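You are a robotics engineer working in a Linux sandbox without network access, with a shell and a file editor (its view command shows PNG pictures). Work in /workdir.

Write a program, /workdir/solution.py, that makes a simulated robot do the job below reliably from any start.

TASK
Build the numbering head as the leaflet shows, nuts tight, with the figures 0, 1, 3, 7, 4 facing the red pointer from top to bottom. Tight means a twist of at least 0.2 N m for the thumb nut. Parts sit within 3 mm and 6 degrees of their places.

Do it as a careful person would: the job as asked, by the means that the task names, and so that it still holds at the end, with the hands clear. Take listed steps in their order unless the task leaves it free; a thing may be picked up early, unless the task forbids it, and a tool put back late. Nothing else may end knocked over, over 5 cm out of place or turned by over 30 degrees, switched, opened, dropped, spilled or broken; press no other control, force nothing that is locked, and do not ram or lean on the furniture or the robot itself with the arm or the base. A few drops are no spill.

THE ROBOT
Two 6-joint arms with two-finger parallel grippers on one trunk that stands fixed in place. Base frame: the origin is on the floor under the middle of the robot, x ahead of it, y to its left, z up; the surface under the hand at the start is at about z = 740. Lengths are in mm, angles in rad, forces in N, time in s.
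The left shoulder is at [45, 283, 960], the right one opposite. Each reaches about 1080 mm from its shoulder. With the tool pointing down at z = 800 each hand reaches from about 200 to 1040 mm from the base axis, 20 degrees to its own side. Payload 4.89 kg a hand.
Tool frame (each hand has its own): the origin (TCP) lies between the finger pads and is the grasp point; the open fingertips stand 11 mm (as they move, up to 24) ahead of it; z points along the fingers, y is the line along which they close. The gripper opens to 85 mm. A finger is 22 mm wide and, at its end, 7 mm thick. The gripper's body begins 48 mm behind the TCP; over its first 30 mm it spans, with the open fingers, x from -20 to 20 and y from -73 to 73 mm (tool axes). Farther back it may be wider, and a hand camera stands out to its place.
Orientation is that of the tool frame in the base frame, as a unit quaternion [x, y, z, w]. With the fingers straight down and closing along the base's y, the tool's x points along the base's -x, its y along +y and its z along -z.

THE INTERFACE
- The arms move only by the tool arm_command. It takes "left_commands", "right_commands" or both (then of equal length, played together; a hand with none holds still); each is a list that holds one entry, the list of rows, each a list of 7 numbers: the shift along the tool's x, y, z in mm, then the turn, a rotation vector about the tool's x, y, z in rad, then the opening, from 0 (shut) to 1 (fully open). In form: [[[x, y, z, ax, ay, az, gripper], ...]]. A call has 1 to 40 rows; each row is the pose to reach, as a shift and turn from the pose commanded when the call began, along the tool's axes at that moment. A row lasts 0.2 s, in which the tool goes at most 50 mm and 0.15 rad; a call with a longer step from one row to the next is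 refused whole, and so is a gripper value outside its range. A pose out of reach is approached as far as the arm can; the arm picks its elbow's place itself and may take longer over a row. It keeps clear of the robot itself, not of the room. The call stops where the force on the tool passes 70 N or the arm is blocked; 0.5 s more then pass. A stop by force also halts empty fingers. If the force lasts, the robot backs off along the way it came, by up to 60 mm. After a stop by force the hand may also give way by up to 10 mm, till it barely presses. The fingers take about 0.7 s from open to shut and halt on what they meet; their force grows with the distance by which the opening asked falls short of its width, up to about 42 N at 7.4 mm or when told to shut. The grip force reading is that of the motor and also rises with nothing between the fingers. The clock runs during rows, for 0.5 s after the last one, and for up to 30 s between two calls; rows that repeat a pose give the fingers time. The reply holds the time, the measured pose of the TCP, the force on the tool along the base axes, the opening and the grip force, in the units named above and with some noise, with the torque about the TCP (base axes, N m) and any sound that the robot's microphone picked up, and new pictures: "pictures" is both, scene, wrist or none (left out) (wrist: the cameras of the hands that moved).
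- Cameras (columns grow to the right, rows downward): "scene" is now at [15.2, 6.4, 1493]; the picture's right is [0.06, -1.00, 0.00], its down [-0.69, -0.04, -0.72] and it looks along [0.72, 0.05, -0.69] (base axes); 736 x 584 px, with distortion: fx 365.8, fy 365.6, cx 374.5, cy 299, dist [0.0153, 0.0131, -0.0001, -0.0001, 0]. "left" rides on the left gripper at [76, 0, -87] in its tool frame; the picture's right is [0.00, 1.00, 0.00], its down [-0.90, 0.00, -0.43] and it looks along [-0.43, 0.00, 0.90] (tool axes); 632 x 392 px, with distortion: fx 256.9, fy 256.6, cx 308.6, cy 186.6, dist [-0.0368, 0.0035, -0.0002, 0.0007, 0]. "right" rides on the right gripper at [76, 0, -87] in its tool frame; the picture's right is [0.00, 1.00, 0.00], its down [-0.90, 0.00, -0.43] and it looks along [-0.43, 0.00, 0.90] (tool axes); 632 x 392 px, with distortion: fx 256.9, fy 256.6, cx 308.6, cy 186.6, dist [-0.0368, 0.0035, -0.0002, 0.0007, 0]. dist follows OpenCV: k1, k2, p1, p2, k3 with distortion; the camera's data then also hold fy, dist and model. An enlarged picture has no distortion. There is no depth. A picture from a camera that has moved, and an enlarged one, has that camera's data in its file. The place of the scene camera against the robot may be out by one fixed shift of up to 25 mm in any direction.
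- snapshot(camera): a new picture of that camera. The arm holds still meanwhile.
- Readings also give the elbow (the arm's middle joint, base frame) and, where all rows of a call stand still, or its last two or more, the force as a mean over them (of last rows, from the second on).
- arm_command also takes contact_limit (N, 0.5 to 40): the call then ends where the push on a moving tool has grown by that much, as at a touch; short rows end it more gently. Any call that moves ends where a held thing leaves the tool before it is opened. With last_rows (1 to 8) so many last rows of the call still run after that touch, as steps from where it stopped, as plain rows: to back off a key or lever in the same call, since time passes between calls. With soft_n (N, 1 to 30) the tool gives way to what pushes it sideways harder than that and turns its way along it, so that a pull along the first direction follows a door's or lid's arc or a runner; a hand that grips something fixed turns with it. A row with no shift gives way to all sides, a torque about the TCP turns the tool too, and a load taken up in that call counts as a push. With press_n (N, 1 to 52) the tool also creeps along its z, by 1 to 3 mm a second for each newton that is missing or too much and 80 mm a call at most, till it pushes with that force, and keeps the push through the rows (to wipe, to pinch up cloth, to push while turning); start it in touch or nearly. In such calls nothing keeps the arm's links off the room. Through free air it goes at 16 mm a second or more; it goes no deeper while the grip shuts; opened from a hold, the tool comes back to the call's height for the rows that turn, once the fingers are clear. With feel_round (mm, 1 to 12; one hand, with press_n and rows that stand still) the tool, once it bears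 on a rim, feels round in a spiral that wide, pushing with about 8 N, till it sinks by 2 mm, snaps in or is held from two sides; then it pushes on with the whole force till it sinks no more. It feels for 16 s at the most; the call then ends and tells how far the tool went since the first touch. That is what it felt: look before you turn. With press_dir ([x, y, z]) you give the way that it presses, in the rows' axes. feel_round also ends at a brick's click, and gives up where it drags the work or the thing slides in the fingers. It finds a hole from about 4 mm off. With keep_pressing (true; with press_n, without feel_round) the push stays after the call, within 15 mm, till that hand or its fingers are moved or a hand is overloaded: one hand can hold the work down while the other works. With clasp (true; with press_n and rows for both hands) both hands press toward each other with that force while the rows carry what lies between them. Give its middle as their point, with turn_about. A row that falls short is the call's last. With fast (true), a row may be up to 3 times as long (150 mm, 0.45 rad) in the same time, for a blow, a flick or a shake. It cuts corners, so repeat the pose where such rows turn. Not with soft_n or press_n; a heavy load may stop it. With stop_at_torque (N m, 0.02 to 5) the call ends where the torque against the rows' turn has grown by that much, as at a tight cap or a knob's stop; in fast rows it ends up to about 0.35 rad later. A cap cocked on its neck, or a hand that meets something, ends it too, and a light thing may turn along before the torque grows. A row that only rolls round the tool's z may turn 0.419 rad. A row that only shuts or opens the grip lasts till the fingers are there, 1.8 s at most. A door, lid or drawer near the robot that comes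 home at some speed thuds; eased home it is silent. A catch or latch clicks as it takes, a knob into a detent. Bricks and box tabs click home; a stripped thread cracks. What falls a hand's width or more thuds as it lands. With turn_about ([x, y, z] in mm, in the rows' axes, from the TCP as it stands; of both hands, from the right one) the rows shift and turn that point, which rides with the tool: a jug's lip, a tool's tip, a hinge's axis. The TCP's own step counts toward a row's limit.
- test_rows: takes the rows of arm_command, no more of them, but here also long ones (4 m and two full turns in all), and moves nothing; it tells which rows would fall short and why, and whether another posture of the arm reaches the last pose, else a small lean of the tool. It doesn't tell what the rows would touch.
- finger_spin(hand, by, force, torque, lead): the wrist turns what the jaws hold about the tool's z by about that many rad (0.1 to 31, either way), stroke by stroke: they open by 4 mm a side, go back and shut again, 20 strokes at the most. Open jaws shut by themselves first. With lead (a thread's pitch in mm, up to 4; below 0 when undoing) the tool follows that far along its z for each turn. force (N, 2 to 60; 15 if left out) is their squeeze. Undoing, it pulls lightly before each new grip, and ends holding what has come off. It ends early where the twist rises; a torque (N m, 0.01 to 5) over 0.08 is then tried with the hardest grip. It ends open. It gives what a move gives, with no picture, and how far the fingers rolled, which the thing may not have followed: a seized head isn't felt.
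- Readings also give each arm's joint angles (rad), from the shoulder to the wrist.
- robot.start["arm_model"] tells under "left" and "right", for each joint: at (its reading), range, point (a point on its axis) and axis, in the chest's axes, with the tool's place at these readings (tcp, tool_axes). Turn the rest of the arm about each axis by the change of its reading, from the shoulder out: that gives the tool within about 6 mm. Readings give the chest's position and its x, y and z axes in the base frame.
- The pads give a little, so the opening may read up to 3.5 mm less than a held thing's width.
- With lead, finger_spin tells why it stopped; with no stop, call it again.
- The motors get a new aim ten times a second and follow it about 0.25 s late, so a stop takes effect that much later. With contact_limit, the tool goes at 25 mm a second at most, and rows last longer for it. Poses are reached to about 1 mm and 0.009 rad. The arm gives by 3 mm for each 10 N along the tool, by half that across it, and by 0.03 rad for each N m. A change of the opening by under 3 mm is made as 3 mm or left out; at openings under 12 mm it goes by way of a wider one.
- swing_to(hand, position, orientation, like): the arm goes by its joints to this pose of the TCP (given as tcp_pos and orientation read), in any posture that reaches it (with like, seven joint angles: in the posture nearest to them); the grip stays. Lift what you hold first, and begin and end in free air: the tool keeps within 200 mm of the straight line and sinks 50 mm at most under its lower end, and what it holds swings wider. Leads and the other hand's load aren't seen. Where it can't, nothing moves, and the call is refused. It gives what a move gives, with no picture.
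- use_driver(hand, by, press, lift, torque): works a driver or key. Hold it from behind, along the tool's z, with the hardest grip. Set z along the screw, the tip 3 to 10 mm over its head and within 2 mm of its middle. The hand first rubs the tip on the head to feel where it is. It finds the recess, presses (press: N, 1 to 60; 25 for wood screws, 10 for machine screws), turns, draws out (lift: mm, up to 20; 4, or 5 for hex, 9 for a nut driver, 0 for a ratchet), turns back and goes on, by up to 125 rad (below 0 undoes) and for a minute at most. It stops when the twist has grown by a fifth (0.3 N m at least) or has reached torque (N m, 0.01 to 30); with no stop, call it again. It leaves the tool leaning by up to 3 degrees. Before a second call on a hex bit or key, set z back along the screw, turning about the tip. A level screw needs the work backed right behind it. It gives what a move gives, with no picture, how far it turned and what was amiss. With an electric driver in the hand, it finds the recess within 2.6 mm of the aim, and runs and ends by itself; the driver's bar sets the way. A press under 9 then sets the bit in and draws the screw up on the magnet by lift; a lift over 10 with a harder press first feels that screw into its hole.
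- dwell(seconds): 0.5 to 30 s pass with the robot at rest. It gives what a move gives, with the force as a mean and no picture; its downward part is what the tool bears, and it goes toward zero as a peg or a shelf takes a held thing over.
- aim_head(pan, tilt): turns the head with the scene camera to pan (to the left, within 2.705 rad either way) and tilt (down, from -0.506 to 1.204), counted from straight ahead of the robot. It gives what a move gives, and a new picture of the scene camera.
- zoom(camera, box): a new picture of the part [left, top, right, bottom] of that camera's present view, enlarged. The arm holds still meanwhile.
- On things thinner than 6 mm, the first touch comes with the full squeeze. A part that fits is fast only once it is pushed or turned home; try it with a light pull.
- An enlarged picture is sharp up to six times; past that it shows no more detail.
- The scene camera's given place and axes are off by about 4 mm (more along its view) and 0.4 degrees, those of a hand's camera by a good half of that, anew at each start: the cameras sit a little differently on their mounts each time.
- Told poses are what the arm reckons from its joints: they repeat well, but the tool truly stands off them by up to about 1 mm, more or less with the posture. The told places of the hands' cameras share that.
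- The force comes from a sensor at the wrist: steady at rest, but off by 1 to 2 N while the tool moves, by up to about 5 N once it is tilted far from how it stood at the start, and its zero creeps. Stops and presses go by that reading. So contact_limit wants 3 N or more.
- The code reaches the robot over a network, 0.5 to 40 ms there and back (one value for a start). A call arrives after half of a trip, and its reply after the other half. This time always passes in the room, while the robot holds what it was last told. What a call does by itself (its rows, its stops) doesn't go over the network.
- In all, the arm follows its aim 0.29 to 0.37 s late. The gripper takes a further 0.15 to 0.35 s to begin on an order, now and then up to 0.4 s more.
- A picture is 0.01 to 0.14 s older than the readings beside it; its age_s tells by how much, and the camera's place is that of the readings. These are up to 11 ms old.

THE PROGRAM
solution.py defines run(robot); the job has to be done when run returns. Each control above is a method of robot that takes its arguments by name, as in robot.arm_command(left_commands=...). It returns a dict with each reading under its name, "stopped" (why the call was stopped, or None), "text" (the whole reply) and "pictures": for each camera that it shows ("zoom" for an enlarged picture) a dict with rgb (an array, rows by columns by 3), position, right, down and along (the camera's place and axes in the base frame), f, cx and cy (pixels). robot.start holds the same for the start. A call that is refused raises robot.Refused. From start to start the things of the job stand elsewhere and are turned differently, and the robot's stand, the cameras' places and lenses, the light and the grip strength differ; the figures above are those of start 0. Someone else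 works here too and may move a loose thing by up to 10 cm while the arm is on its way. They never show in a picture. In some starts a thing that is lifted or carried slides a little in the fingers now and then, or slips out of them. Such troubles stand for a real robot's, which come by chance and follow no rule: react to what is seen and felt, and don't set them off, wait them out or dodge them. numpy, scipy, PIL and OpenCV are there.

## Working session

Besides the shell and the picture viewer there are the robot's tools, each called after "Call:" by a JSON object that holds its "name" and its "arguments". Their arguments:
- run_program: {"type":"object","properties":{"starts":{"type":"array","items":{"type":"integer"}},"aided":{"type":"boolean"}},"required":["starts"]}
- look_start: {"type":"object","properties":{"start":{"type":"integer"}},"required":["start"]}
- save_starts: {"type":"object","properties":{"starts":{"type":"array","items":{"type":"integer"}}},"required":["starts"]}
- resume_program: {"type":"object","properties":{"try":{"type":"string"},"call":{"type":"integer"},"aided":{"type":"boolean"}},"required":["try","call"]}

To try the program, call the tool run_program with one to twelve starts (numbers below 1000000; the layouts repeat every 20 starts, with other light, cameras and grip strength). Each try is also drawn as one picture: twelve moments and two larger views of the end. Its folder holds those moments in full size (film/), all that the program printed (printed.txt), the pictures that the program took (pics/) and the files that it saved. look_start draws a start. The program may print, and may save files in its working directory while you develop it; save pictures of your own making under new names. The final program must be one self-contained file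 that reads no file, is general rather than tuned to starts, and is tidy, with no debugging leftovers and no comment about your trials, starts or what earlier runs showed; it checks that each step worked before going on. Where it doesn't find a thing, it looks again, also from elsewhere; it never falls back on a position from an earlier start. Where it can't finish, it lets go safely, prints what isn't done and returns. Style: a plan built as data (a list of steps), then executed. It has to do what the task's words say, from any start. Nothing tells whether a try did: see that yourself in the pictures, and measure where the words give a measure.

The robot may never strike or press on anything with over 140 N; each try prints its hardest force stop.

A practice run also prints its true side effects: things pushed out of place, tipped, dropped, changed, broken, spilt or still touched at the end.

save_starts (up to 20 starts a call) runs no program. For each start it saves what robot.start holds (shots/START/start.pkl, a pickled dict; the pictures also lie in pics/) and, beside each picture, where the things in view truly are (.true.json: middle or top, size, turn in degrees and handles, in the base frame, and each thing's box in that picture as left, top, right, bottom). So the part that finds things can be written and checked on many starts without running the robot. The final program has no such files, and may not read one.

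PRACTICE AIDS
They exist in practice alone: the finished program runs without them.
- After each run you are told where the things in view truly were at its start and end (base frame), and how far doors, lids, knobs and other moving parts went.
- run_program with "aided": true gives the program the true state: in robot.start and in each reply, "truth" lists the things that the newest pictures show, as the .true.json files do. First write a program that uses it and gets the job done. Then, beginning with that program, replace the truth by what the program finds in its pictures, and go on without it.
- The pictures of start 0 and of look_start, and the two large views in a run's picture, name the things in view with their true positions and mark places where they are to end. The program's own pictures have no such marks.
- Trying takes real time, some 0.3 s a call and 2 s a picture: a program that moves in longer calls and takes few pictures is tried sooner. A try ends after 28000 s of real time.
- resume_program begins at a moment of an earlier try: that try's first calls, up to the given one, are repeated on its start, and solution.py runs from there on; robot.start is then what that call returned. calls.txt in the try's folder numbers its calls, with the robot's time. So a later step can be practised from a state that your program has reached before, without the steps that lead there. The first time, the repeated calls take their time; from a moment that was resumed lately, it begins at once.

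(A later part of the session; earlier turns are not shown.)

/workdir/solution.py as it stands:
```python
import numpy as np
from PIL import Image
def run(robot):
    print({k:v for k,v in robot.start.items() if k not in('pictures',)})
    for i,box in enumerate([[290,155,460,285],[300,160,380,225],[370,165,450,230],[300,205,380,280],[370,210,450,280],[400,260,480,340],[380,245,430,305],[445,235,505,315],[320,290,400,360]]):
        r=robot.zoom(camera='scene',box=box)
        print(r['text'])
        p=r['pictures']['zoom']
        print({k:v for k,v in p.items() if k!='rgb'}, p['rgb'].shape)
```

```bash
cd /workdir; mkdir -p dev; cat > dev/lib0.py <<'EOF'
import numpy as np, cv2, pickle, json
from scipy.spatial.transform import Rotation as Ro
np.set_printoptions(precision=2,suppress=True,linewidth=200)
DOWN=np.diag([-1.,1.,-1.])
def rz(a): return Ro.from_rotvec([0,0,a]).as_matrix()
def ry(a): return Ro.from_rotvec([0,a,0]).as_matrix()
def att(yaw,tilt=0.):
    # tilt>0: fingers lean away from the camera side
    return rz(yaw)@ry(-tilt)@DOWN
class Rb:
    def __init__(s,robot):
        s.r=robot; s.last=robot.start; s.grip={'left':1.,'right':1.}; s.log=[]
    def pose(s,h):
        return np.array(s.last[h+'_tcp_pos']), Ro.from_quat(s.last[h+'_orientation']).as_matrix()
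    def note(s,r,tag=''):
        if 'left_tcp_pos' in r: s.last=r
        return r
    def move(s,h,*way,grip=None,step=40.,hold=0,**kw):
        p0,R0=s.pose(h)
        if grip is not None: s.grip[h]=grip
        rows=[];p,R=p0,R0
        for q,S in way:
            q=p if q is None else np.array(q,float); S=R if S is None else S
            w=Ro.from_matrix(R.T@S).as_rotvec()
            n=max(1,int(np.ceil(max(np.linalg.norm(q-p)/step,np.linalg.norm(w)/0.13))))
            for i in range(1,n+1):
                rows.append([*(R0.T@(p+(q-p)*i/n-p0)),*Ro.from_matrix(R0.T@R@Ro.from_rotvec(w*i/n).as_matrix()).as_rotvec(),s.grip[h]])
            p,R=q,S
        if not rows: rows=[[0,0,0,0,0,0,s.grip[h]]]
        rows+=[rows[-1]]*hold
        rows=[[float(v) for v in r] for r in rows]
        r=s.note(s.r.arm_command(**{h+'_commands':[rows]},**kw))
        if r['stopped']: print('  stopped:',r['stopped'])
        return r
    def show(s,h,tag=''):
        r=s.last;p,R=s.pose(h)
        print(tag,'t',r['t'],p,'z-ax',R[:,2].round(3),'F',r[h+'_ft_force'],'T',r[h+'_wrist_torque'],'open',r[h+'_opening'],'gf',r[h+'_gripper_force'],'q',r[h+'_joint angles'])
    def zoom(s,h,pt,rad,tag=''):
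        c=s.cam(h)
        d=np.array(pt)-c['position']; z=d@c['along']
        u=c['cx']+c['f']*d@c['right']/z; v=c['cy']+c['f']*d@c['down']/z; k=c['f']*rad/z
        W,H=(736,584) if h=='scene' else (632,392)
        box=[max(0,u-k*W/H),max(0,v-k),min(W,u+k*W/H),min(H,v+k)]
        r=s.r.zoom(camera=h,box=[int(round(b)) for b in box])
        s.log.append(dict(tag=tag,hand=h,pic=r['pictures']['zoom'],read={k:v for k,v in s.last.items() if k not in('pictures',)},zr={k:v for k,v in r.items() if k!='pictures'}))
        return r
    def cam(s,h):
        c=dict(s.r.start['pictures'][h])
        if h=='scene': return c
        p0=np.array(s.r.start[h+'_tcp_pos']);R0=Ro.from_quat(s.r.start[h+'_orientation']).as_matrix()
        p,R=s.pose(h);M=R@R0.T
        c['position']=p+M@(c['position']-p0)
        for k in('right','down','along'): c[k]=M@c[k]
        return c
    def save(s): pickle.dump(s.log,open('log.pkl','wb'))
def things(truth,name): return [t for t in truth if t['name']==name]
EOF
cat > dev/e1.py <<'EOF'
def run(robot):
    b=Rb(robot); T=robot.start['truth']
    base=things(T,'numbering head base')[0]; c=np.array(base['centre'][:2]); a=np.radians(base['yaw'])
    u=np.array([-np.sin(a),np.cos(a)])
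    print(c,u)
    b.move('left',([560,380,1000],att(0)))
    # posts from several sides
    for yaw in (0,0.8,1.6,-0.8,-1.6):
        for z in (905,):
            r=b.move('right',([*c,z],att(yaw)),pictures='wrist' if yaw==0 else 'none',hold=2); b.show('right')
            r=b.zoom('right',[*c,869],50,'posts'); print(r['text'])
            b.zoom('right',[*c,790],90,'base')
            if yaw in(1.6,): b.zoom('scene',[*c,960],150,'hand')
    b.move('right',(None,att(0)))
    for nm,k,z in (('spacer ring',0,790),('thumb nut',0,785),('top cheek',0,790),('distance sleeve',0,875)):
        t=things(T,nm)[k]; p,R=b.pose('right')
        b.move('right',([p[0],p[1],930],None),([*t['centre'][:2],930],att(0)),([*t['centre'][:2],z],att(0)),pictures='wrist',hold=2); b.show('right',nm)
        b.zoom('right',[*t['centre'][:2],t['foot_top_z'][1]],25 if nm!='top cheek' else 50,nm)
    p,R=b.pose('right')
    b.move('right',([p[0],p[1],950],None),([600,-350,950],None))
    for k in (0,1):
        t=things(T,'figure disc')[k]; p,R=b.pose('left')
        b.move('left',([*t['centre'][:2],900],att(0)),([*t['centre'][:2],800],att(0)),pictures='wrist',hold=2); b.show('left','disc')
        b.zoom('left',[*t['centre'][:2],750],32,'disc')
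    b.save()
EOF
cat dev/lib0.py dev/e1.py > solution.py
```

```text
(no output)
```

Call:
{"name": "run_program", "arguments": {"starts": [0], "aided": true}}

```text
start 0: the program ran to its end; ended at 44 s after 31 calls; force stops 0; side effects: none; picture: runs/003_start0/film.png
truly, at the start (base frame, mm): numbering head base middle [748.0, -120.0, 805.0], turned -82.0 degrees; spacer ring middle [819.0, -249.0, 758.0], turned -87.0 degrees; figure disc middle [658.0, 210.0, 746.0], turned 67.0 degrees; spacer ring middle [879.0, -246.0, 758.0], turned -87.0 degrees; figure disc middle [772.0, 165.0, 746.0], turned 72.0 degrees; spacer ring middle [939.0, -243.0, 758.0], turned -87.0 degrees; figure disc middle [659.0, 300.0, 746.0], turned -170.0 degrees; spacer ring middle [999.0, -239.0, 758.0], turned -87.0 degrees; figure disc middle [718.0, 32.0, 746.0], turned -57.0 degrees; spacer ring middle [1059.0, -236.0, 758.0], turned -87.0 degrees; figure disc middle [699.0, 493.0, 746.0], turned -139.0 degrees; distance sleeve middle [863.0, -26.0, 795.0], turned -98.0 degrees; top cheek middle [638.0, 104.0, 744.0], turned 155.0 degrees; thumb nut middle [654.0, -322.0, 747.0], turned -171.0 degrees; thumb nut middle [703.0, -353.0, 747.0], turned -111.0 degrees; spacer board middle [939.0, -243.0, 748.0], turned -87.0 degrees
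truly, at the end (base frame, mm): numbering head base middle [748.0, -120.0, 805.0], turned -82.0 degrees; spacer ring middle [819.0, -249.0, 758.0], turned -87.0 degrees; figure disc middle [658.0, 210.0, 746.0], turned 67.0 degrees; spacer ring middle [879.0, -246.0, 758.0], turned -87.0 degrees; figure disc middle [772.0, 165.0, 746.0], turned 72.0 degrees; spacer ring middle [939.0, -243.0, 758.0], turned -87.0 degrees; figure disc middle [659.0, 300.0, 746.0], turned -170.0 degrees; spacer ring middle [999.0, -239.0, 758.0], turned -87.0 degrees; figure disc middle [718.0, 32.0, 746.0], turned -57.0 degrees; spacer ring middle [1059.0, -236.0, 758.0], turned -87.0 degrees; distance sleeve middle [863.0, -26.0, 795.0], turned -98.0 degrees; top cheek middle [638.0, 104.0, 744.0], turned 155.0 degrees; thumb nut middle [654.0, -322.0, 747.0], turned -171.0 degrees; thumb nut middle [703.0, -353.0, 747.0], turned -111.0 degrees; peg stand middle [863.0, -26.0, 755.0], turned -98.0 degrees; leaflet middle [1031.0, 80.0, 873.0], turned -94.0 degrees
[ 748. -120.] [0.99 0.14]
 t 3.9 [ 748.3 -119.8  905. ] z-ax [ 0.  0. -1.] F [0.8, -0.2, 0.4] T [0.01, 0.12, -0.01] open 85.1 gf 0.1 q [0.232, 0.696, 0.0, 1.237, 1.934, 1.571, 0.232]
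2.13 times; it has an f, cx and cy of its own
 t 6.4 [ 748.3 -120.1  905.1] z-ax [-0.  0. -1.] F [-0.6, -0.5, 0.1] T [0.08, -0.11, -0.02] open 85.1 gf 0.1 q [0.23, 0.695, 0.0, 1.239, 1.934, 1.569, -0.569]
2.13 times; it has an f, cx and cy of its own
 t 8.9 [ 747.8 -120.1  905.1] z-ax [-0.  0. -1.] F [0.1, 0.4, 0.4] T [-0.08, 0.02, -0.01] open 85.1 gf 0.1 q [0.232, 0.695, 0.0, 1.239, 1.932, 1.569, -1.37]
2.15 times; it has an f, cx and cy of its own
 t 13.9 [ 747.7 -120.1  904.8] z-ax [ 0. -0. -1.] F [-0.2, 0.2, -0.1] T [-0.02, -0.02, -0.01] open 85.1 gf 0.0 q [0.232, 0.695, 0.0, 1.241, 1.936, 1.573, 1.03]
2.13 times; it has an f, cx and cy of its own
 t 16.4 [ 747.9 -120.1  905. ] z-ax [-0. -0. -1.] F [0.5, -0.4, 0.7] T [0.06, 0.07, 0.01] open 85.1 gf 0.0 q [0.232, 0.695, 0.0, 1.239, 1.932, 1.573, 1.834]
2.13 times; it has an f, cx and cy of its own
spacer ring t 22.6 [ 818.2 -249.4  790.2] z-ax [ 0.  0. -1.] F [0.2, 1.1, 0.6] T [-0.16, 0.05, 0.0] open 85.1 gf 0.0 q [0.049, 0.88, 0.0, 1.223, 2.105, 1.571, 0.049]
thumb nut t 26.2 [ 653.7 -321.1  785.4] z-ax [ 0.  0. -1.] F [0.8, 0.8, 0.7] T [-0.11, 0.11, 0.01] open 85.1 gf 0.0 q [-0.059, 0.56, 0.0, 1.855, 2.417, 1.571, -0.059]
top cheek t 31.1 [640.1 103.6 789.9] z-ax [ 0.  0. -1.] F [0.5, 0.7, 0.5] T [-0.12, 0.09, 0.02] open 85.1 gf 0.1 q [0.562, 0.89, 0.0, 1.204, 2.093, 1.571, 0.564]
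distance sleeve t 34.8 [862.5 -25.8 873.6] z-ax [-0.01  0.   -1.  ] F [0.1, 0.7, 0.0] T [-0.12, 0.03, 0.0] open 85.1 gf 0.0 q [0.305, 1.183, 0.0, 0.4, 1.578, 1.571, 0.307]
disc t 41.0 [658.5 210.9 800.4] z-ax [ 0.  0. -1.] F [0.1, 0.1, 0.6] T [0.01, -0.02, 0.01] open 85.1 gf 0.0 q [0.124, 0.588, 0.0, 1.747, 2.339, 1.573, 0.126]
disc t 43.5 [772.5 164.1 800. ] z-ax [ 0.  0. -1.] F [-0.2, 0.4, 0.5] T [-0.03, -0.05, -0.01] open 85.1 gf 0.0 q [0.168, 0.824, 0.0, 1.306, 2.131, 1.573, 0.169]
```

```bash
cd /workdir; cat > sheet.py <<'EOF'
import sys,glob
from PIL import Image, ImageDraw
# usage: sheet.py out cols scale files...
out,cols,sc=sys.argv[1],int(sys.argv[2]),float(sys.argv[3]); fs=sys.argv[4:]
ims=[Image.open(f).convert('RGB') for f in fs]
w=int(max(i.width for i in ims)*sc); h=int(max(i.height for i in ims)*sc)
S=Image.new('RGB',(w*cols,h*((len(ims)+cols-1)//cols)))
for k,(i,f) in enumerate(zip(ims,fs)):
    j=i.resize((int(i.width*sc),int(i.height*sc)),Image.LANCZOS); ImageDraw.Draw(j).text((3,3),f.split('/')[-1],fill=(255,255,0)); S.paste(j,(k%cols*w,k//cols*h))
S.save(out)
EOF
ls runs/003_start0/pics/*.png | xargs -n1 basename | tr '\n' ' '; cd runs/003_start0/pics; f=($(ls *.png | tail -n +4)); python3 /workdir/sheet.py /tmp/a.png 2 1 ${f[@]:0:6};  python3 /workdir/sheet.py /tmp/b.png 2 1 ${f[@]:12:6}; python3 /workdir/sheet.py /tmp/c.png 2 1 ${f[@]:18:6}; cat ${f[1]%.png}.json
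```

```text
000_left.png 000_right.png 000_scene.png 002_right.png 003_zoom.png 004_zoom.png 007_zoom.png 008_zoom.png 010_zoom.png 011_zoom.png 012_zoom.png 015_zoom.png 016_zoom.png 018_zoom.png 019_zoom.png 022_right.png 023_zoom.png 024_right.png 026_zoom.png 027_right.png 028_zoom.png 029_right.png 031_zoom.png 033_left.png 035_zoom.png 036_left.png 037_zoom.png {"position": [671.9, -119.2, 991.4], "right": [0.0017, 1.0, -0.001], "down": [0.9025, -0.0011, 0.4307], "along": [0.4307, -0.0016, -0.9025], "f": 548.1, "cx": 316.6, "cy": 133.4, "age_s": 0.033}
```

View /tmp/a.png

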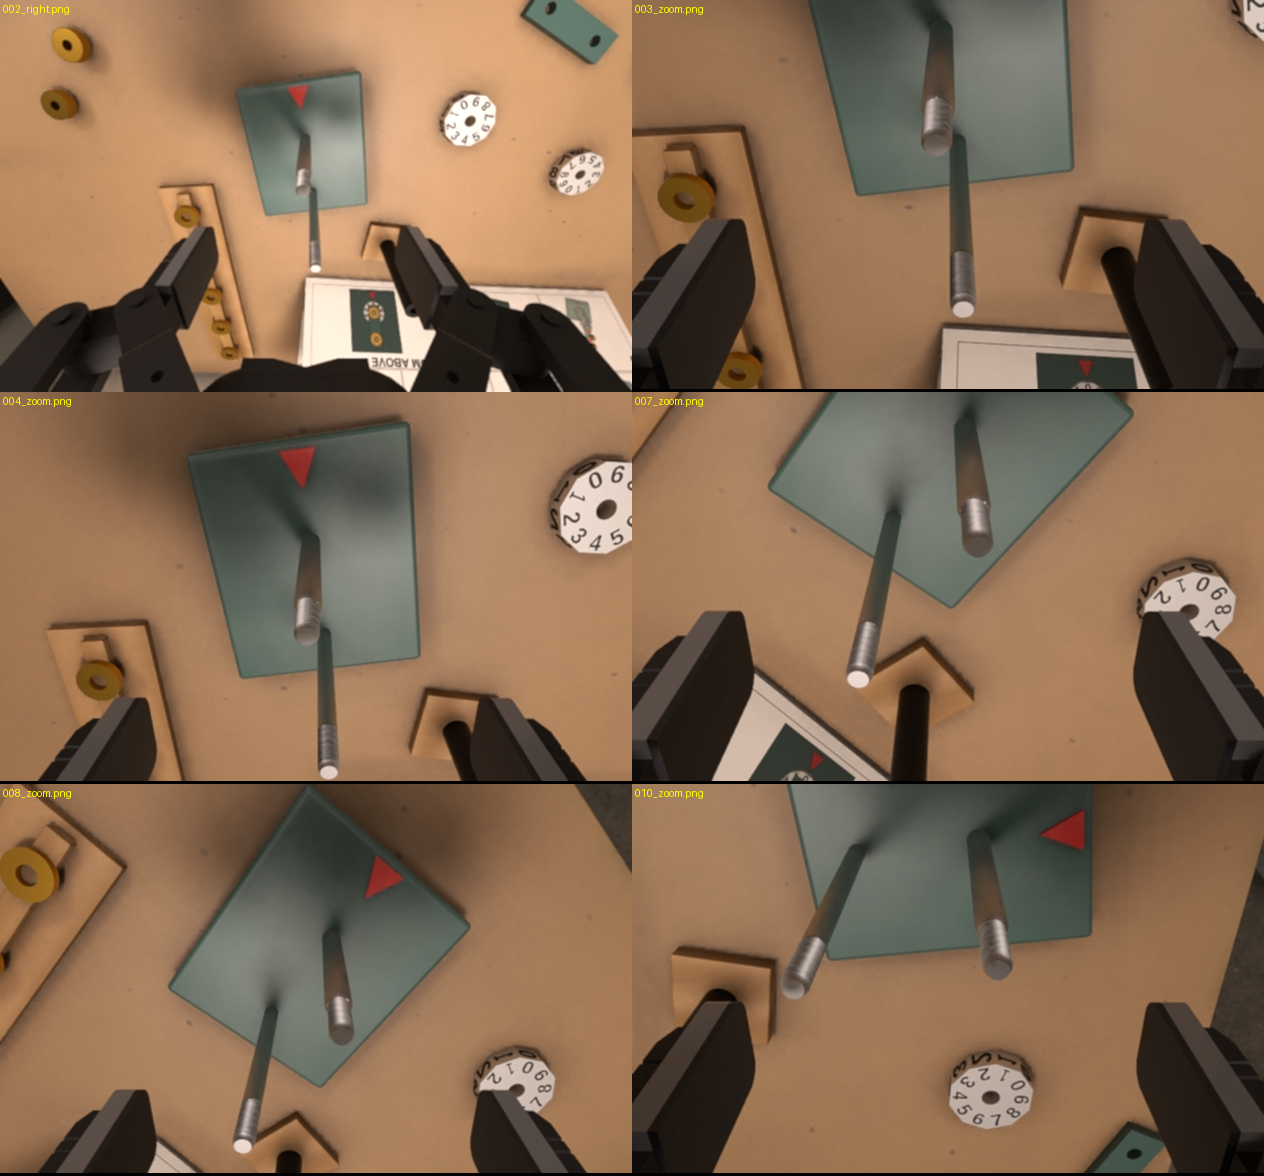

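View /tmp/b.png

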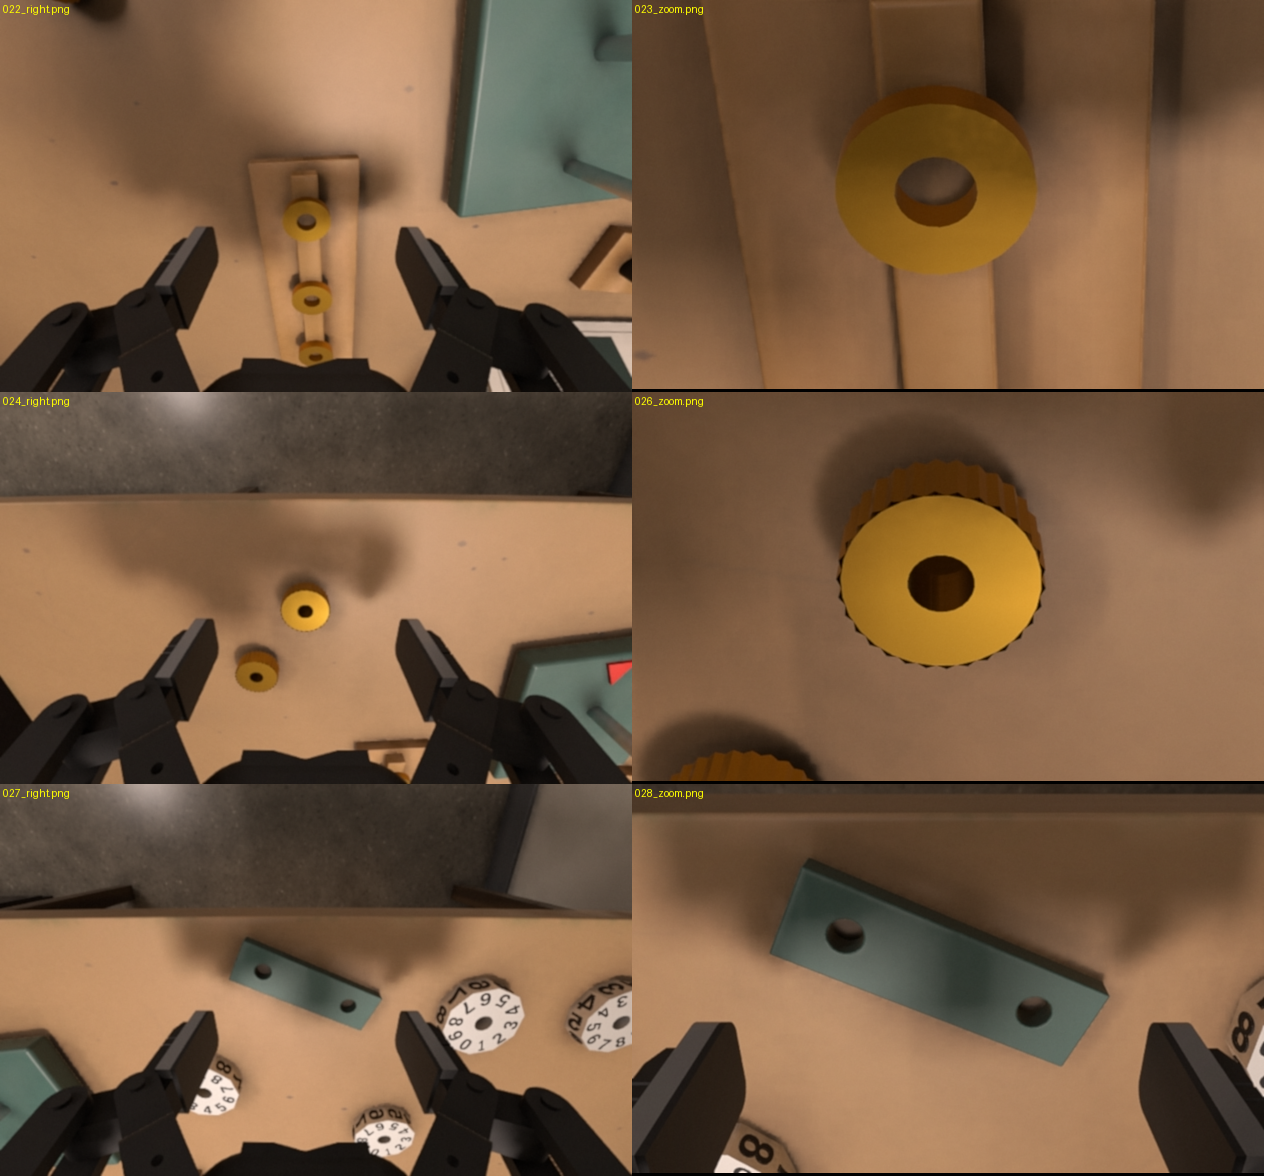

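View /tmp/c.png

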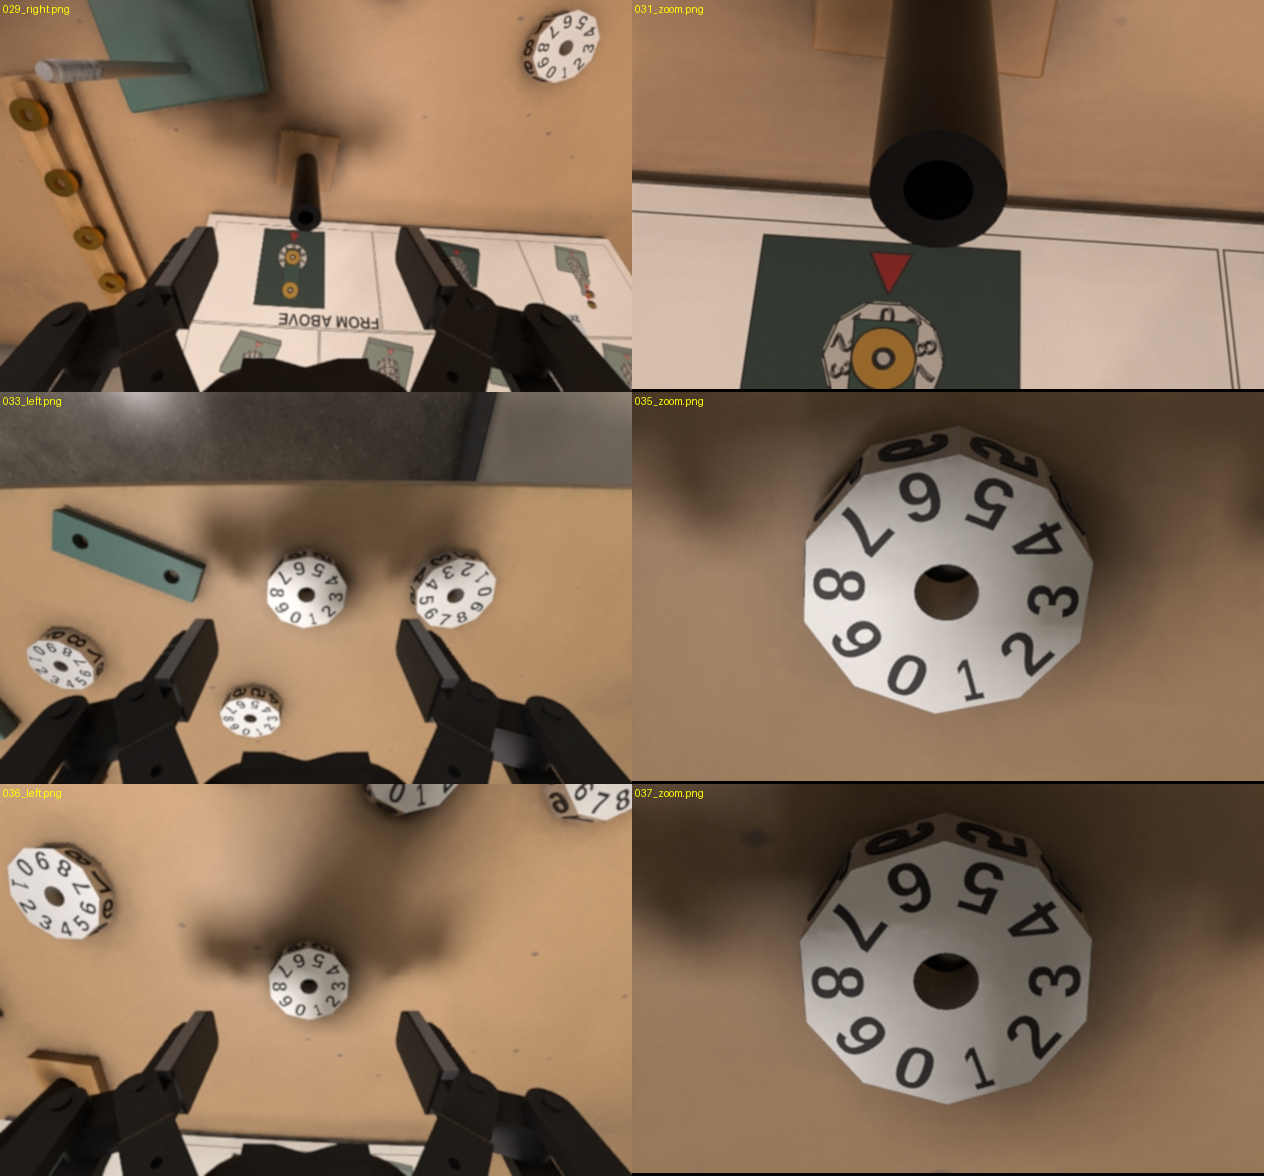

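```bash
cd /workdir; cat > dev/tools.py <<'EOF'
import numpy as np, cv2, pickle, json
from PIL import Image, ImageDraw
from scipy.spatial.transform import Rotation as Ro
np.set_printoptions(precision=2,suppress=True,linewidth=200)
def load(path):
    c=json.load(open(path[:-4]+'.json'))
    for k in('position','right','down','along'): c[k]=np.array(c[k])
    c['rgb']=np.array(Image.open(path).convert('RGB')); return c
def proj(c,P):
    d=np.asarray(P,float)-c['position']; z=d@c['along']; x=d@c['right']/z; y=d@c['down']/z
    if c.get('dist') is not None:
        k1,k2,p1,p2,k3=c['dist']; r2=x*x+y*y; g=1+r2*(k1+r2*(k2+r2*k3))
        x,y=x*g+2*p1*x*y+p2*(r2+2*x*x), y*g+p1*(r2+2*y*y)+2*p2*x*y
    return np.stack([c['cx']+c['f']*x,c['cy']+c.get('fy',c['f'])*y],-1)
def rect(c,ctr,half,res,yaw=0.):
    g=np.arange(-half,half+res/2,res); X,Y=np.meshgrid(g,-g)
    P=np.stack([ctr[0]+X*np.cos(yaw)-Y*np.sin(yaw),ctr[1]+X*np.sin(yaw)+Y*np.cos(yaw),0*X+ctr[2]],-1)
    uv=proj(c,P).astype(np.float32)
    return cv2.remap(c['rgb'],uv[...,0],uv[...,1],cv2.INTER_CUBIC)
def grid(im,half,res,step):
    im=im.copy(); n=im.shape[0]
    for k in range(-int(half//step),int(half//step)+1):
        i=int(round((k*step+half)/res))
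        if i<n:
            col=np.array((255,0,0) if k==0 else (0,255,255))
            im[i,::4]=col; im[::4,i]=col
    return im
EOF
cat > /tmp/m.py <<'EOF'
import sys; sys.path.insert(0,'/workdir/dev')
from tools import *
d='/workdir/runs/003_start0/pics/'
a=np.radians(8)
A=[grid(rect(load(d+'004_zoom.png'),(748,-120,756),80,.32,a),80,.32,10),grid(rect(load(d+'010_zoom.png'),(748,-120,869),50,.2,a),50,.2,10),grid(rect(load(d+'028_zoom.png'),(638,104,748),50,.2,np.radians(65)),50,.2,10)]
B=[grid(rect(load(d+'023_zoom.png'),(819,-249,761),25,.1),25,.1,5),grid(rect(load(d+'026_zoom.png'),(654,-322,754),25,.1),25,.1,5),grid(rect(load(d+'035_zoom.png'),(658,210,753),25,.1,np.radians(67)),25,.1,5)]
Image.fromarray(np.vstack([np.hstack(A),np.hstack(B)])).save('/tmp/a.png')
EOF
python3 /tmp/m.py
```

```text
(no output)
```

View /tmp/a.png

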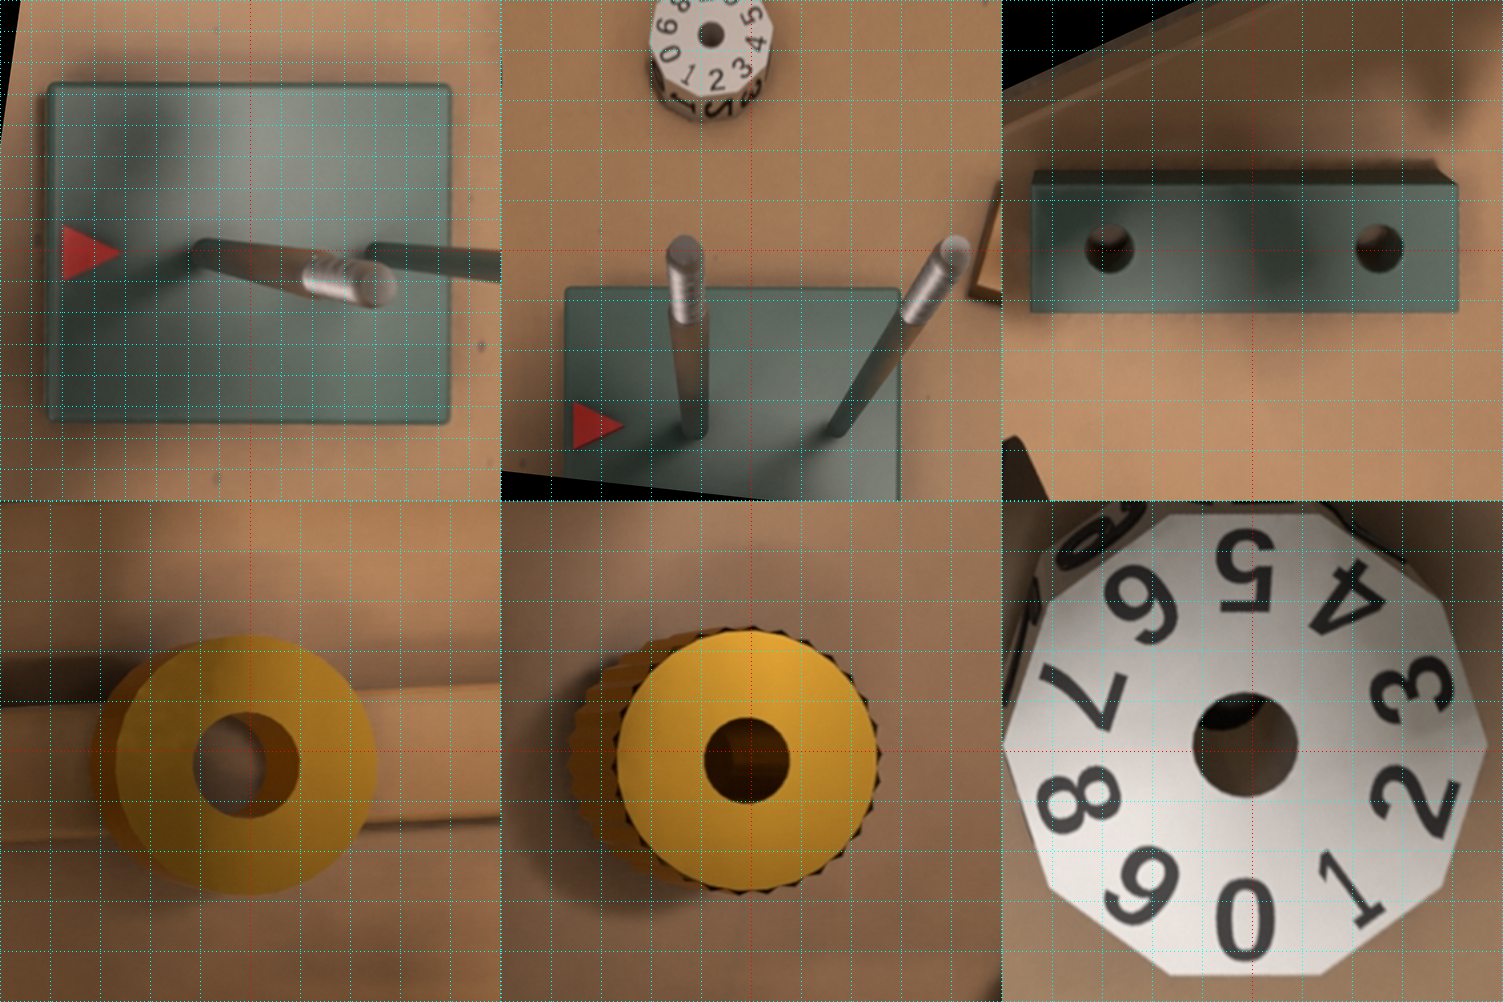

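View /workdir/runs/003_start0/pics/012_zoom.png

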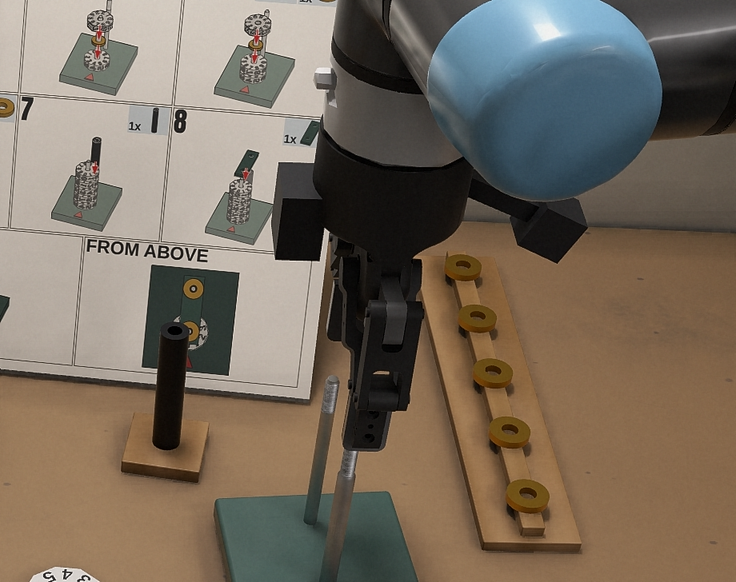

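```bash
cd /workdir; cat > dev/e2.py <<'EOF'
def run(robot):
    b=Rb(robot); T=robot.start['truth']
    base=things(T,'numbering head base')[0]; c=np.array(base['centre'][:2]); a=np.radians(base['yaw'])
    u=np.array([-np.sin(a),np.cos(a)]); yaw=np.arctan2(u[1],u[0])
    f=c-13.5*u
    h='right'
    # fingertip length at several openings
    b.move(h,([630,-220,800],att(0)))
    for g in (1,0.7,0.54,0.42,0.3,0.2,0.0):
        b.move(h,grip=g)
        b.move(h,([630,-220,770],att(0)),hold=2)
        r=b.move(h,([630,-220,745],att(0)),contact_limit=4,step=3); b.show(h,'tip %.2f'%g)
        if g==1: print(r['text'])
        b.move(h,([630,-220,780],att(0)))
    b.move(h,([630,-220,920],att(0)),([*f,920],att(yaw)),grip=0.5)
    b.move(h,([*f,845],att(yaw)),hold=2); b.show(h)
    b.move(h,grip=0); b.show(h,'gripped')
    r=b.move(h,hold=3); b.show(h,'gripped')
    b.move(h,([f[0]-20,f[1],845],None),step=3); b.show(h,'drag')
    b.move(h,([f[0]-20,f[1],865],None),step=5,hold=4); b.show(h,'lifted')
    b.zoom('scene',[*c,800],120)
    b.move(h,([f[0]-80,f[1],865],None),step=10,hold=4); b.show(h,'moved')
    b.move(h,([f[0]-80,f[1],845],None),step=3,hold=2); b.show(h,'down')
    b.move(h,grip=0.5)
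    b.move(h,([f[0]-80,f[1],950],None),pictures='both')
EOF
cat dev/lib0.py dev/e2.py > solution.py
```

```text
(no output)
```

Call:
{"name": "run_program", "arguments": {"starts": [0], "aided": true}}

```text
start 0: the program ran to its end; ended at 57 s after 40 calls; force stops 0; side effects: none; picture: runs/004_start0/film.png
truly, at the start (base frame, mm): numbering head base middle [748.0, -120.0, 805.0], turned -82.0 degrees; spacer ring middle [819.0, -249.0, 758.0], turned -87.0 degrees; figure disc middle [658.0, 210.0, 746.0], turned 67.0 degrees; spacer ring middle [879.0, -246.0, 758.0], turned -87.0 degrees; figure disc middle [772.0, 165.0, 746.0], turned 72.0 degrees; spacer ring middle [939.0, -243.0, 758.0], turned -87.0 degrees; figure disc middle [659.0, 300.0, 746.0], turned -170.0 degrees; spacer ring middle [999.0, -239.0, 758.0], turned -87.0 degrees; figure disc middle [718.0, 32.0, 746.0], turned -57.0 degrees; spacer ring middle [1059.0, -236.0, 758.0], turned -87.0 degrees; figure disc middle [699.0, 493.0, 746.0], turned -139.0 degrees; distance sleeve middle [863.0, -26.0, 795.0], turned -98.0 degrees; top cheek middle [638.0, 104.0, 744.0], turned 155.0 degrees; thumb nut middle [654.0, -322.0, 747.0], turned -171.0 degrees; thumb nut middle [703.0, -353.0, 747.0], turned -111.0 degrees; spacer board middle [939.0, -243.0, 748.0], turned -87.0 degrees
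truly, at the end (base frame, mm): numbering head base middle [664.0, -121.0, 805.0], turned -90.0 degrees; spacer ring middle [819.0, -249.0, 758.0], turned -87.0 degrees; figure disc middle [658.0, 210.0, 746.0], turned 67.0 degrees; spacer ring middle [879.0, -246.0, 758.0], turned -87.0 degrees; figure disc middle [772.0, 165.0, 746.0], turned 72.0 degrees; spacer ring middle [939.0, -243.0, 758.0], turned -87.0 degrees; figure disc middle [659.0, 300.0, 746.0], turned -170.0 degrees; spacer ring middle [999.0, -239.0, 758.0], turned -87.0 degrees; figure disc middle [718.0, 32.0, 746.0], turned -57.0 degrees; figure disc middle [699.0, 493.0, 746.0], turned -139.0 degrees; distance sleeve middle [863.0, -26.0, 795.0], turned -98.0 degrees; top cheek middle [638.0, 104.0, 744.0], turned 155.0 degrees; thumb nut middle [654.0, -322.0, 747.0], turned -171.0 degrees; thumb nut middle [703.0, -353.0, 747.0], turned -111.0 degrees; peg stand middle [863.0, -26.0, 755.0], turned -98.0 degrees; spacer board middle [939.0, -243.0, 748.0], turned -87.0 degrees
ight hand): the force on the tool changed by as much as was asked; the commanded pose now lies on the row's line, as far along as the tool got
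tip 0.42 t 21.9 [ 630.  -220.   762.8] z-ax [ 0.  0. -1.] F [0.2, 0.3, 1.3] T [-0.05, 0.05, -0.02] open 36.1 gf 0.1 q [0.113, 0.606, 0.0, 1.854, 2.459, 1.571, 0.115]
  stopped: stopped in row 4 (right hand): the force on the tool changed by as much as was asked; the commanded pose now lies on the row's line, as far along as the tool got
tip 0.30 t 26.6 [ 630.  -219.9  763.6] z-ax [ 0.  0. -1.] F [0.3, 0.4, 0.9] T [-0.05, 0.06, 0.0] open 25.2 gf 0.1 q [0.113, 0.604, 0.0, 1.854, 2.457, 1.571, 0.113]
  stopped: stopped in row 4 (right hand): the force on the tool changed by as much as was asked; the commanded pose now lies on the row's line, as far along as the tool got
tip 0.20 t 31.3 [ 629.6 -220.2  764. ] z-ax [ 0.  0. -1.] F [0.0, 0.8, 0.9] T [-0.12, 0.01, 0.01] open 17.1 gf 0.0 q [0.113, 0.602, 0.0, 1.855, 2.457, 1.571, 0.113]
  stopped: stopped in row 4 (right hand): the force on the tool changed by as much as was asked; the commanded pose now lies on the row's line, as far along as the tool got
tip 0.00 t 36.0 [ 630.  -219.7  763.7] z-ax [ 0.  0. -1.] F [0.0, 0.7, 0.8] T [-0.08, 0.01, 0.01] open 0.0 gf 31.2 q [0.113, 0.604, 0.0, 1.854, 2.457, 1.571, 0.115]
 t 40.7 [ 735.6 -122.   845.5] z-ax [ 0.01  0.   -1.  ] F [0.0, 0.4, 0.8] T [-0.07, -0.03, -0.01] open 42.8 gf 0.1 q [0.234, 0.726, 0.0, 1.351, 2.082, 1.573, 0.096]
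gripped t 42.3 [ 735.5 -121.7  845.5] z-ax [ 0.01  0.   -1.  ] F [-0.2, 2.3, 0.4] T [-0.12, -0.03, 0.05] open 10.1 gf 41.4 q [0.234, 0.726, 0.0, 1.351, 2.082, 1.571, 0.096]
gripped t 43.7 [ 735.5 -121.7  845.5] z-ax [ 0.01  0.   -1.  ] F [-0.4, 2.3, 0.4] T [-0.06, -0.06, 0.06] open 10.1 gf 42.2 q [0.234, 0.726, 0.0, 1.351, 2.082, 1.571, 0.096]
drag t 45.8 [ 718.3 -123.8  845.1] z-ax [ 0.01  0.   -1.  ] F [9.6, 0.2, 0.4] T [0.01, -0.22, -0.02] open 10.1 gf 42.4 q [0.237, 0.689, 0.0, 1.424, 2.128, 1.574, 0.103]
lifted t 48.2 [ 711.9 -120.4  864. ] z-ax [ 0.01  0.   -1.  ] F [0.3, -0.6, -16.9] T [0.11, 0.01, 0.02] open 10.1 gf 41.9 q [0.243, 0.66, 0.0, 1.417, 2.082, 1.571, 0.105]
moved t 50.9 [ 654.4 -122.   865.5] z-ax [ 0.  0. -1.] F [0.6, -0.3, -16.5] T [0.06, 0.08, -0.01] open 10.1 gf 42.3 q [0.262, 0.55, 0.0, 1.602, 2.155, 1.571, 0.124]
down t 53.3 [ 653.5 -121.7  848.5] z-ax [ 0.  0. -1.] F [-4.6, 0.0, -8.7] T [0.01, 0.17, 0.04] open 10.1 gf 42.2 q [0.262, 0.572, 0.0, 1.614, 2.19, 1.569, 0.124]
```

Call:
{"name": "save_starts", "arguments": {"starts": [20,23,43,1003]}}

```text
shots/20: start.pkl, pics/000_scene.true.json, pics/000_right.true.json, pics/000_left.true.json
shots/23: start.pkl, pics/000_scene.true.json, pics/000_right.true.json, pics/000_left.true.json
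shots/43: start.pkl, pics/000_scene.true.json, pics/000_right.true.json, pics/000_left.true.json
shots/1003: start.pkl, pics/000_scene.true.json, pics/000_right.true.json, pics/000_left.true.json
```

```bash
cd /workdir; grep -v stopped runs/004_start0/printed.txt | head -24; for s in 3 23 43 1003; do python3 -c "
import json,pickle
t=json.load(open('shots/$s/pics/000_scene.true.json'))['things']
st=pickle.load(open('shots/$s/start.pkl','rb'))
print([(x['name'][:6],x['centre'][:2],x['yaw']) for x in t][:4], st['left_tcp_pos'], st['pictures']['scene']['f'], st['pictures']['left']['f'],st['pictures']['left']['position'])"; done
cat > /tmp/l.py <<'EOF'
import json,numpy as np
for s in range(20):
    th={}
    for c in ['scene','left','right']:
        for t in json.load(open(f'/workdir/shots/{s}/pics/000_{c}.true.json'))['things']: th[(t['name'],tuple(t['centre']))]=t
    b=[t for t in th.values() if 'base' in t['name']][0]; c=np.array(b['centre'][:2]); a=np.radians(b['yaw']); u=np.array([-np.sin(a),np.cos(a)])
    L=np.array([60,420]);R=np.array([60,-420]); n=np.linalg.norm
    f=c-13.5*u; r=c+40.5*u
    def ds(nm,S): return sorted(int(n(np.array(t['centre'][:2])-S)) for t in th.values() if t['name']==nm)
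    print(s,'front L%d R%d rear L%d R%d'%(n(f-L),n(f-R),n(r-L),n(r-R)),'rings',ds('spacer ring',R)[-1],'discs',ds('figure disc',L),'sleeve',ds('distance sleeve',R),ds('distance sleeve',L),'cheek',ds('top cheek',R),ds('top cheek',L),'nuts',ds('thumb nut',R),[ (t['centre'],t['size'],t['yaw'],t['tilt']) for t in th.values() if t['name']=='leaflet'])
EOF
python3 /tmp/l.py
```

```text
tip 1.00 t 6.6 [ 629.5 -219.8  751. ] z-ax [ 0.  0. -1.] F [0.0, 0.8, 1.5] T [-0.12, 0.03, 0.0] open 85.1 gf 0.1 q [0.113, 0.628, 0.0, 1.859, 2.487, 1.571, 0.115]
t: 6.6
left_tcp_pos: [579.6, 228.9, 1009.0]
left_orientation: [0.0, 1.0, 0.0, -0.001]
left_ft_force: [0.2, -0.1, 0.2]
left_wrist_torque: [0.03, 0.02, -0.01]
left_opening: 85.1
left_gripper_force: 0.0
left_joint angles: [0.108, 0.159, 0.0, 1.745, 1.904, 1.571, 0.108]
left_elbow: [126.0, 406.0, 1380.0]
right_tcp_pos: [629.5, -219.8, 751.0]
right_orientation: [0.0, 1.0, 0.0, 0.0]
right_ft_force: [0.0, 0.8, 1.5]
right_wrist_torque: [-0.12, 0.03, 0.0]
right_opening: 85.1
right_gripper_force: 0.1
right_joint angles: [0.113, 0.628, 0.0, 1.859, 2.487, 1.571, 0.115]
right_elbow: [307.9, -385.1, 1303.9]
right joints allow a turn about the tool's z of: [2.793, -3.142]
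chest position: [0.1, -0.0, 960.1]
chest axes: [[1.0, 0.0, 0.0], [0.0, 1.0, 0.0], [0.0, 0.0, 1.0]]
head pan, tilt: [0.063, 0.761]
tip 0.70 t 11.9 [ 629.8 -220.1  758.9] z-ax [ 0.  0. -1.] F [0.4, 0.1, 1.8] T [-0.01, 0.05, 0.0] open 59.1 gf 0.0 q [0.113, 0.613, 0.0, 1.855, 2.468, 1.571, 0.115]
tip 0.54 t 17.2 [ 630.2 -220.   761.5] z-ax [ 0.  0. -1.] F [0.3, 0.1, 0.4] T [-0.02, 0.04, 0.01] open 46.5 gf 0.0 q [0.113, 0.609, 0.0, 1.854, 2.463, 1.571, 0.115]
[('number', [900.0, 110.0], 93.0), ('spacer', [776.0, -177.0], -112.0), ('figure', [856.0, -49.0], -83.0), ('spacer', [832.0, -199.0], -112.0)] [487.3, 276.1, 1089.3] 288.7 256.9 [ 412.1  275.9 1176.3]
[('number', [900.0, 110.0], 93.0), ('spacer', [776.0, -177.0], -112.0), ('figure', [856.0, -49.0], -83.0), ('spacer', [832.0, -199.0], -112.0)] [571.2, 222.3, 1016.0] 303.1 256.9 [ 496.2  222.2 1102.1]
[('number', [900.0, 110.0], 93.0), ('spacer', [776.0, -177.0], -112.0), ('figure', [856.0, -49.0], -83.0), ('spacer', [832.0, -199.0], -112.0)] [597.4, 328.1, 1010.1] 352.9 256.9 [ 521.2  328.6 1096.2]
[('number', [900.0, 110.0], 93.0), ('spacer', [776.0, -177.0], -112.0), ('figure', [856.0, -49.0], -83.0), ('spacer', [832.0, -199.0], -112.0)] [619.6, 241.4, 1041.8] 389.5 256.9 [ 544.4  241.2 1128.1]
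0 front L865 R737 rear L903 R789 rings 1015 discs [610, 633, 643, 756, 763] sleeve [894] [918] cheek [780] [658] nuts [602, 646] []
1 front L902 R864 rear L953 R909 rings 908 discs [685, 784, 827, 850, 866] sleeve [899] [1037] cheek [804] [951] nuts [974, 978] []
2 front L911 R825 rear L909 R869 rings 869 discs [701, 743, 755, 768, 882] sleeve [829] [1028] cheek [667] [809] nuts [726, 753] []
3 front L907 R1005 rear L858 R958 rings 951 discs [774, 809, 814, 923, 924] sleeve [950] [1022] cheek [830] [736] nuts [770, 772] []
4 front L854 R852 rear L820 R798 rings 983 discs [688, 690, 705, 761, 836] sleeve [802] [939] cheek [882] [1157] nuts [749, 907] []
5 front L879 R748 rear L844 R767 rings 869 discs [702, 826, 847, 924, 965] sleeve [784] [1025] cheek [656] [915] nuts [817, 962] []
6 front L899 R770 rear L863 R718 rings 891 discs [659, 776, 815, 896, 960] sleeve [878] [969] cheek [827] [820] nuts [585, 742] []
7 front L822 R916 rear L821 R961 rings 979 discs [665, 682, 759, 809, 814] sleeve [910] [922] cheek [822] [855] nuts [802, 833] []
8 front L822 R869 rear L866 R920 rings 993 discs [578, 663, 710, 712, 740] sleeve [828] [931] cheek [665] [832] nuts [670, 746] []
9 front L736 R818 rear L691 R773 rings 991 discs [647, 687, 742, 774, 892] sleeve [885] [917] cheek [798] [826] nuts [632, 731] []
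10 front L791 R819 rear L744 R774 rings 955 discs [696, 745, 801, 821, 893] sleeve [923] [946] cheek [1013] [839] nuts [738, 973] []
11 front L845 R888 rear L796 R844 rings 978 discs [661, 746, 776, 792, 887] sleeve [943] [973] cheek [884] [989] nuts [743, 967] []
12 front L815 R866 rear L798 R902 rings 856 discs [614, 679, 759, 765, 808] sleeve [764] [871] cheek [800] [702] nuts [736, 1026] []
13 front L842 R916 rear L803 R864 rings 925 discs [672, 711, 734, 835, 838] sleeve [889] [1004] cheek [841] [914] nuts [753, 1051] []
14 front L789 R831 rear L764 R777 rings 1024 discs [641, 649, 650, 738, 826] sleeve [919] [932] cheek [795] [1051] nuts [648, 971] []
15 front L839 R779 rear L811 R725 rings 920 discs [675, 753, 793, 813, 928] sleeve [862] [1007] cheek [611] [979] nuts [753, 1025] []
16 front L891 R873 rear L940 R884 rings 886 discs [621, 629, 794, 806, 819] sleeve [745] [927] cheek [821] [749] nuts [573, 967] []
17 front L843 R867 rear L897 R889 rings 937 discs [686, 712, 722, 804, 847] sleeve [865] [973] cheek [716] [1075] nuts [792, 873] []
18 front L915 R754 rear L955 R806 rings 890 discs [714, 812, 853, 946, 1015] sleeve [901] [1068] cheek [915] [1025] nuts [650, 852] []
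19 front L800 R772 rear L851 R813 rings 943 discs [719, 800, 812, 904, 958] sleeve [843] [1027] cheek [873] [1228] nuts [696, 790] []
```

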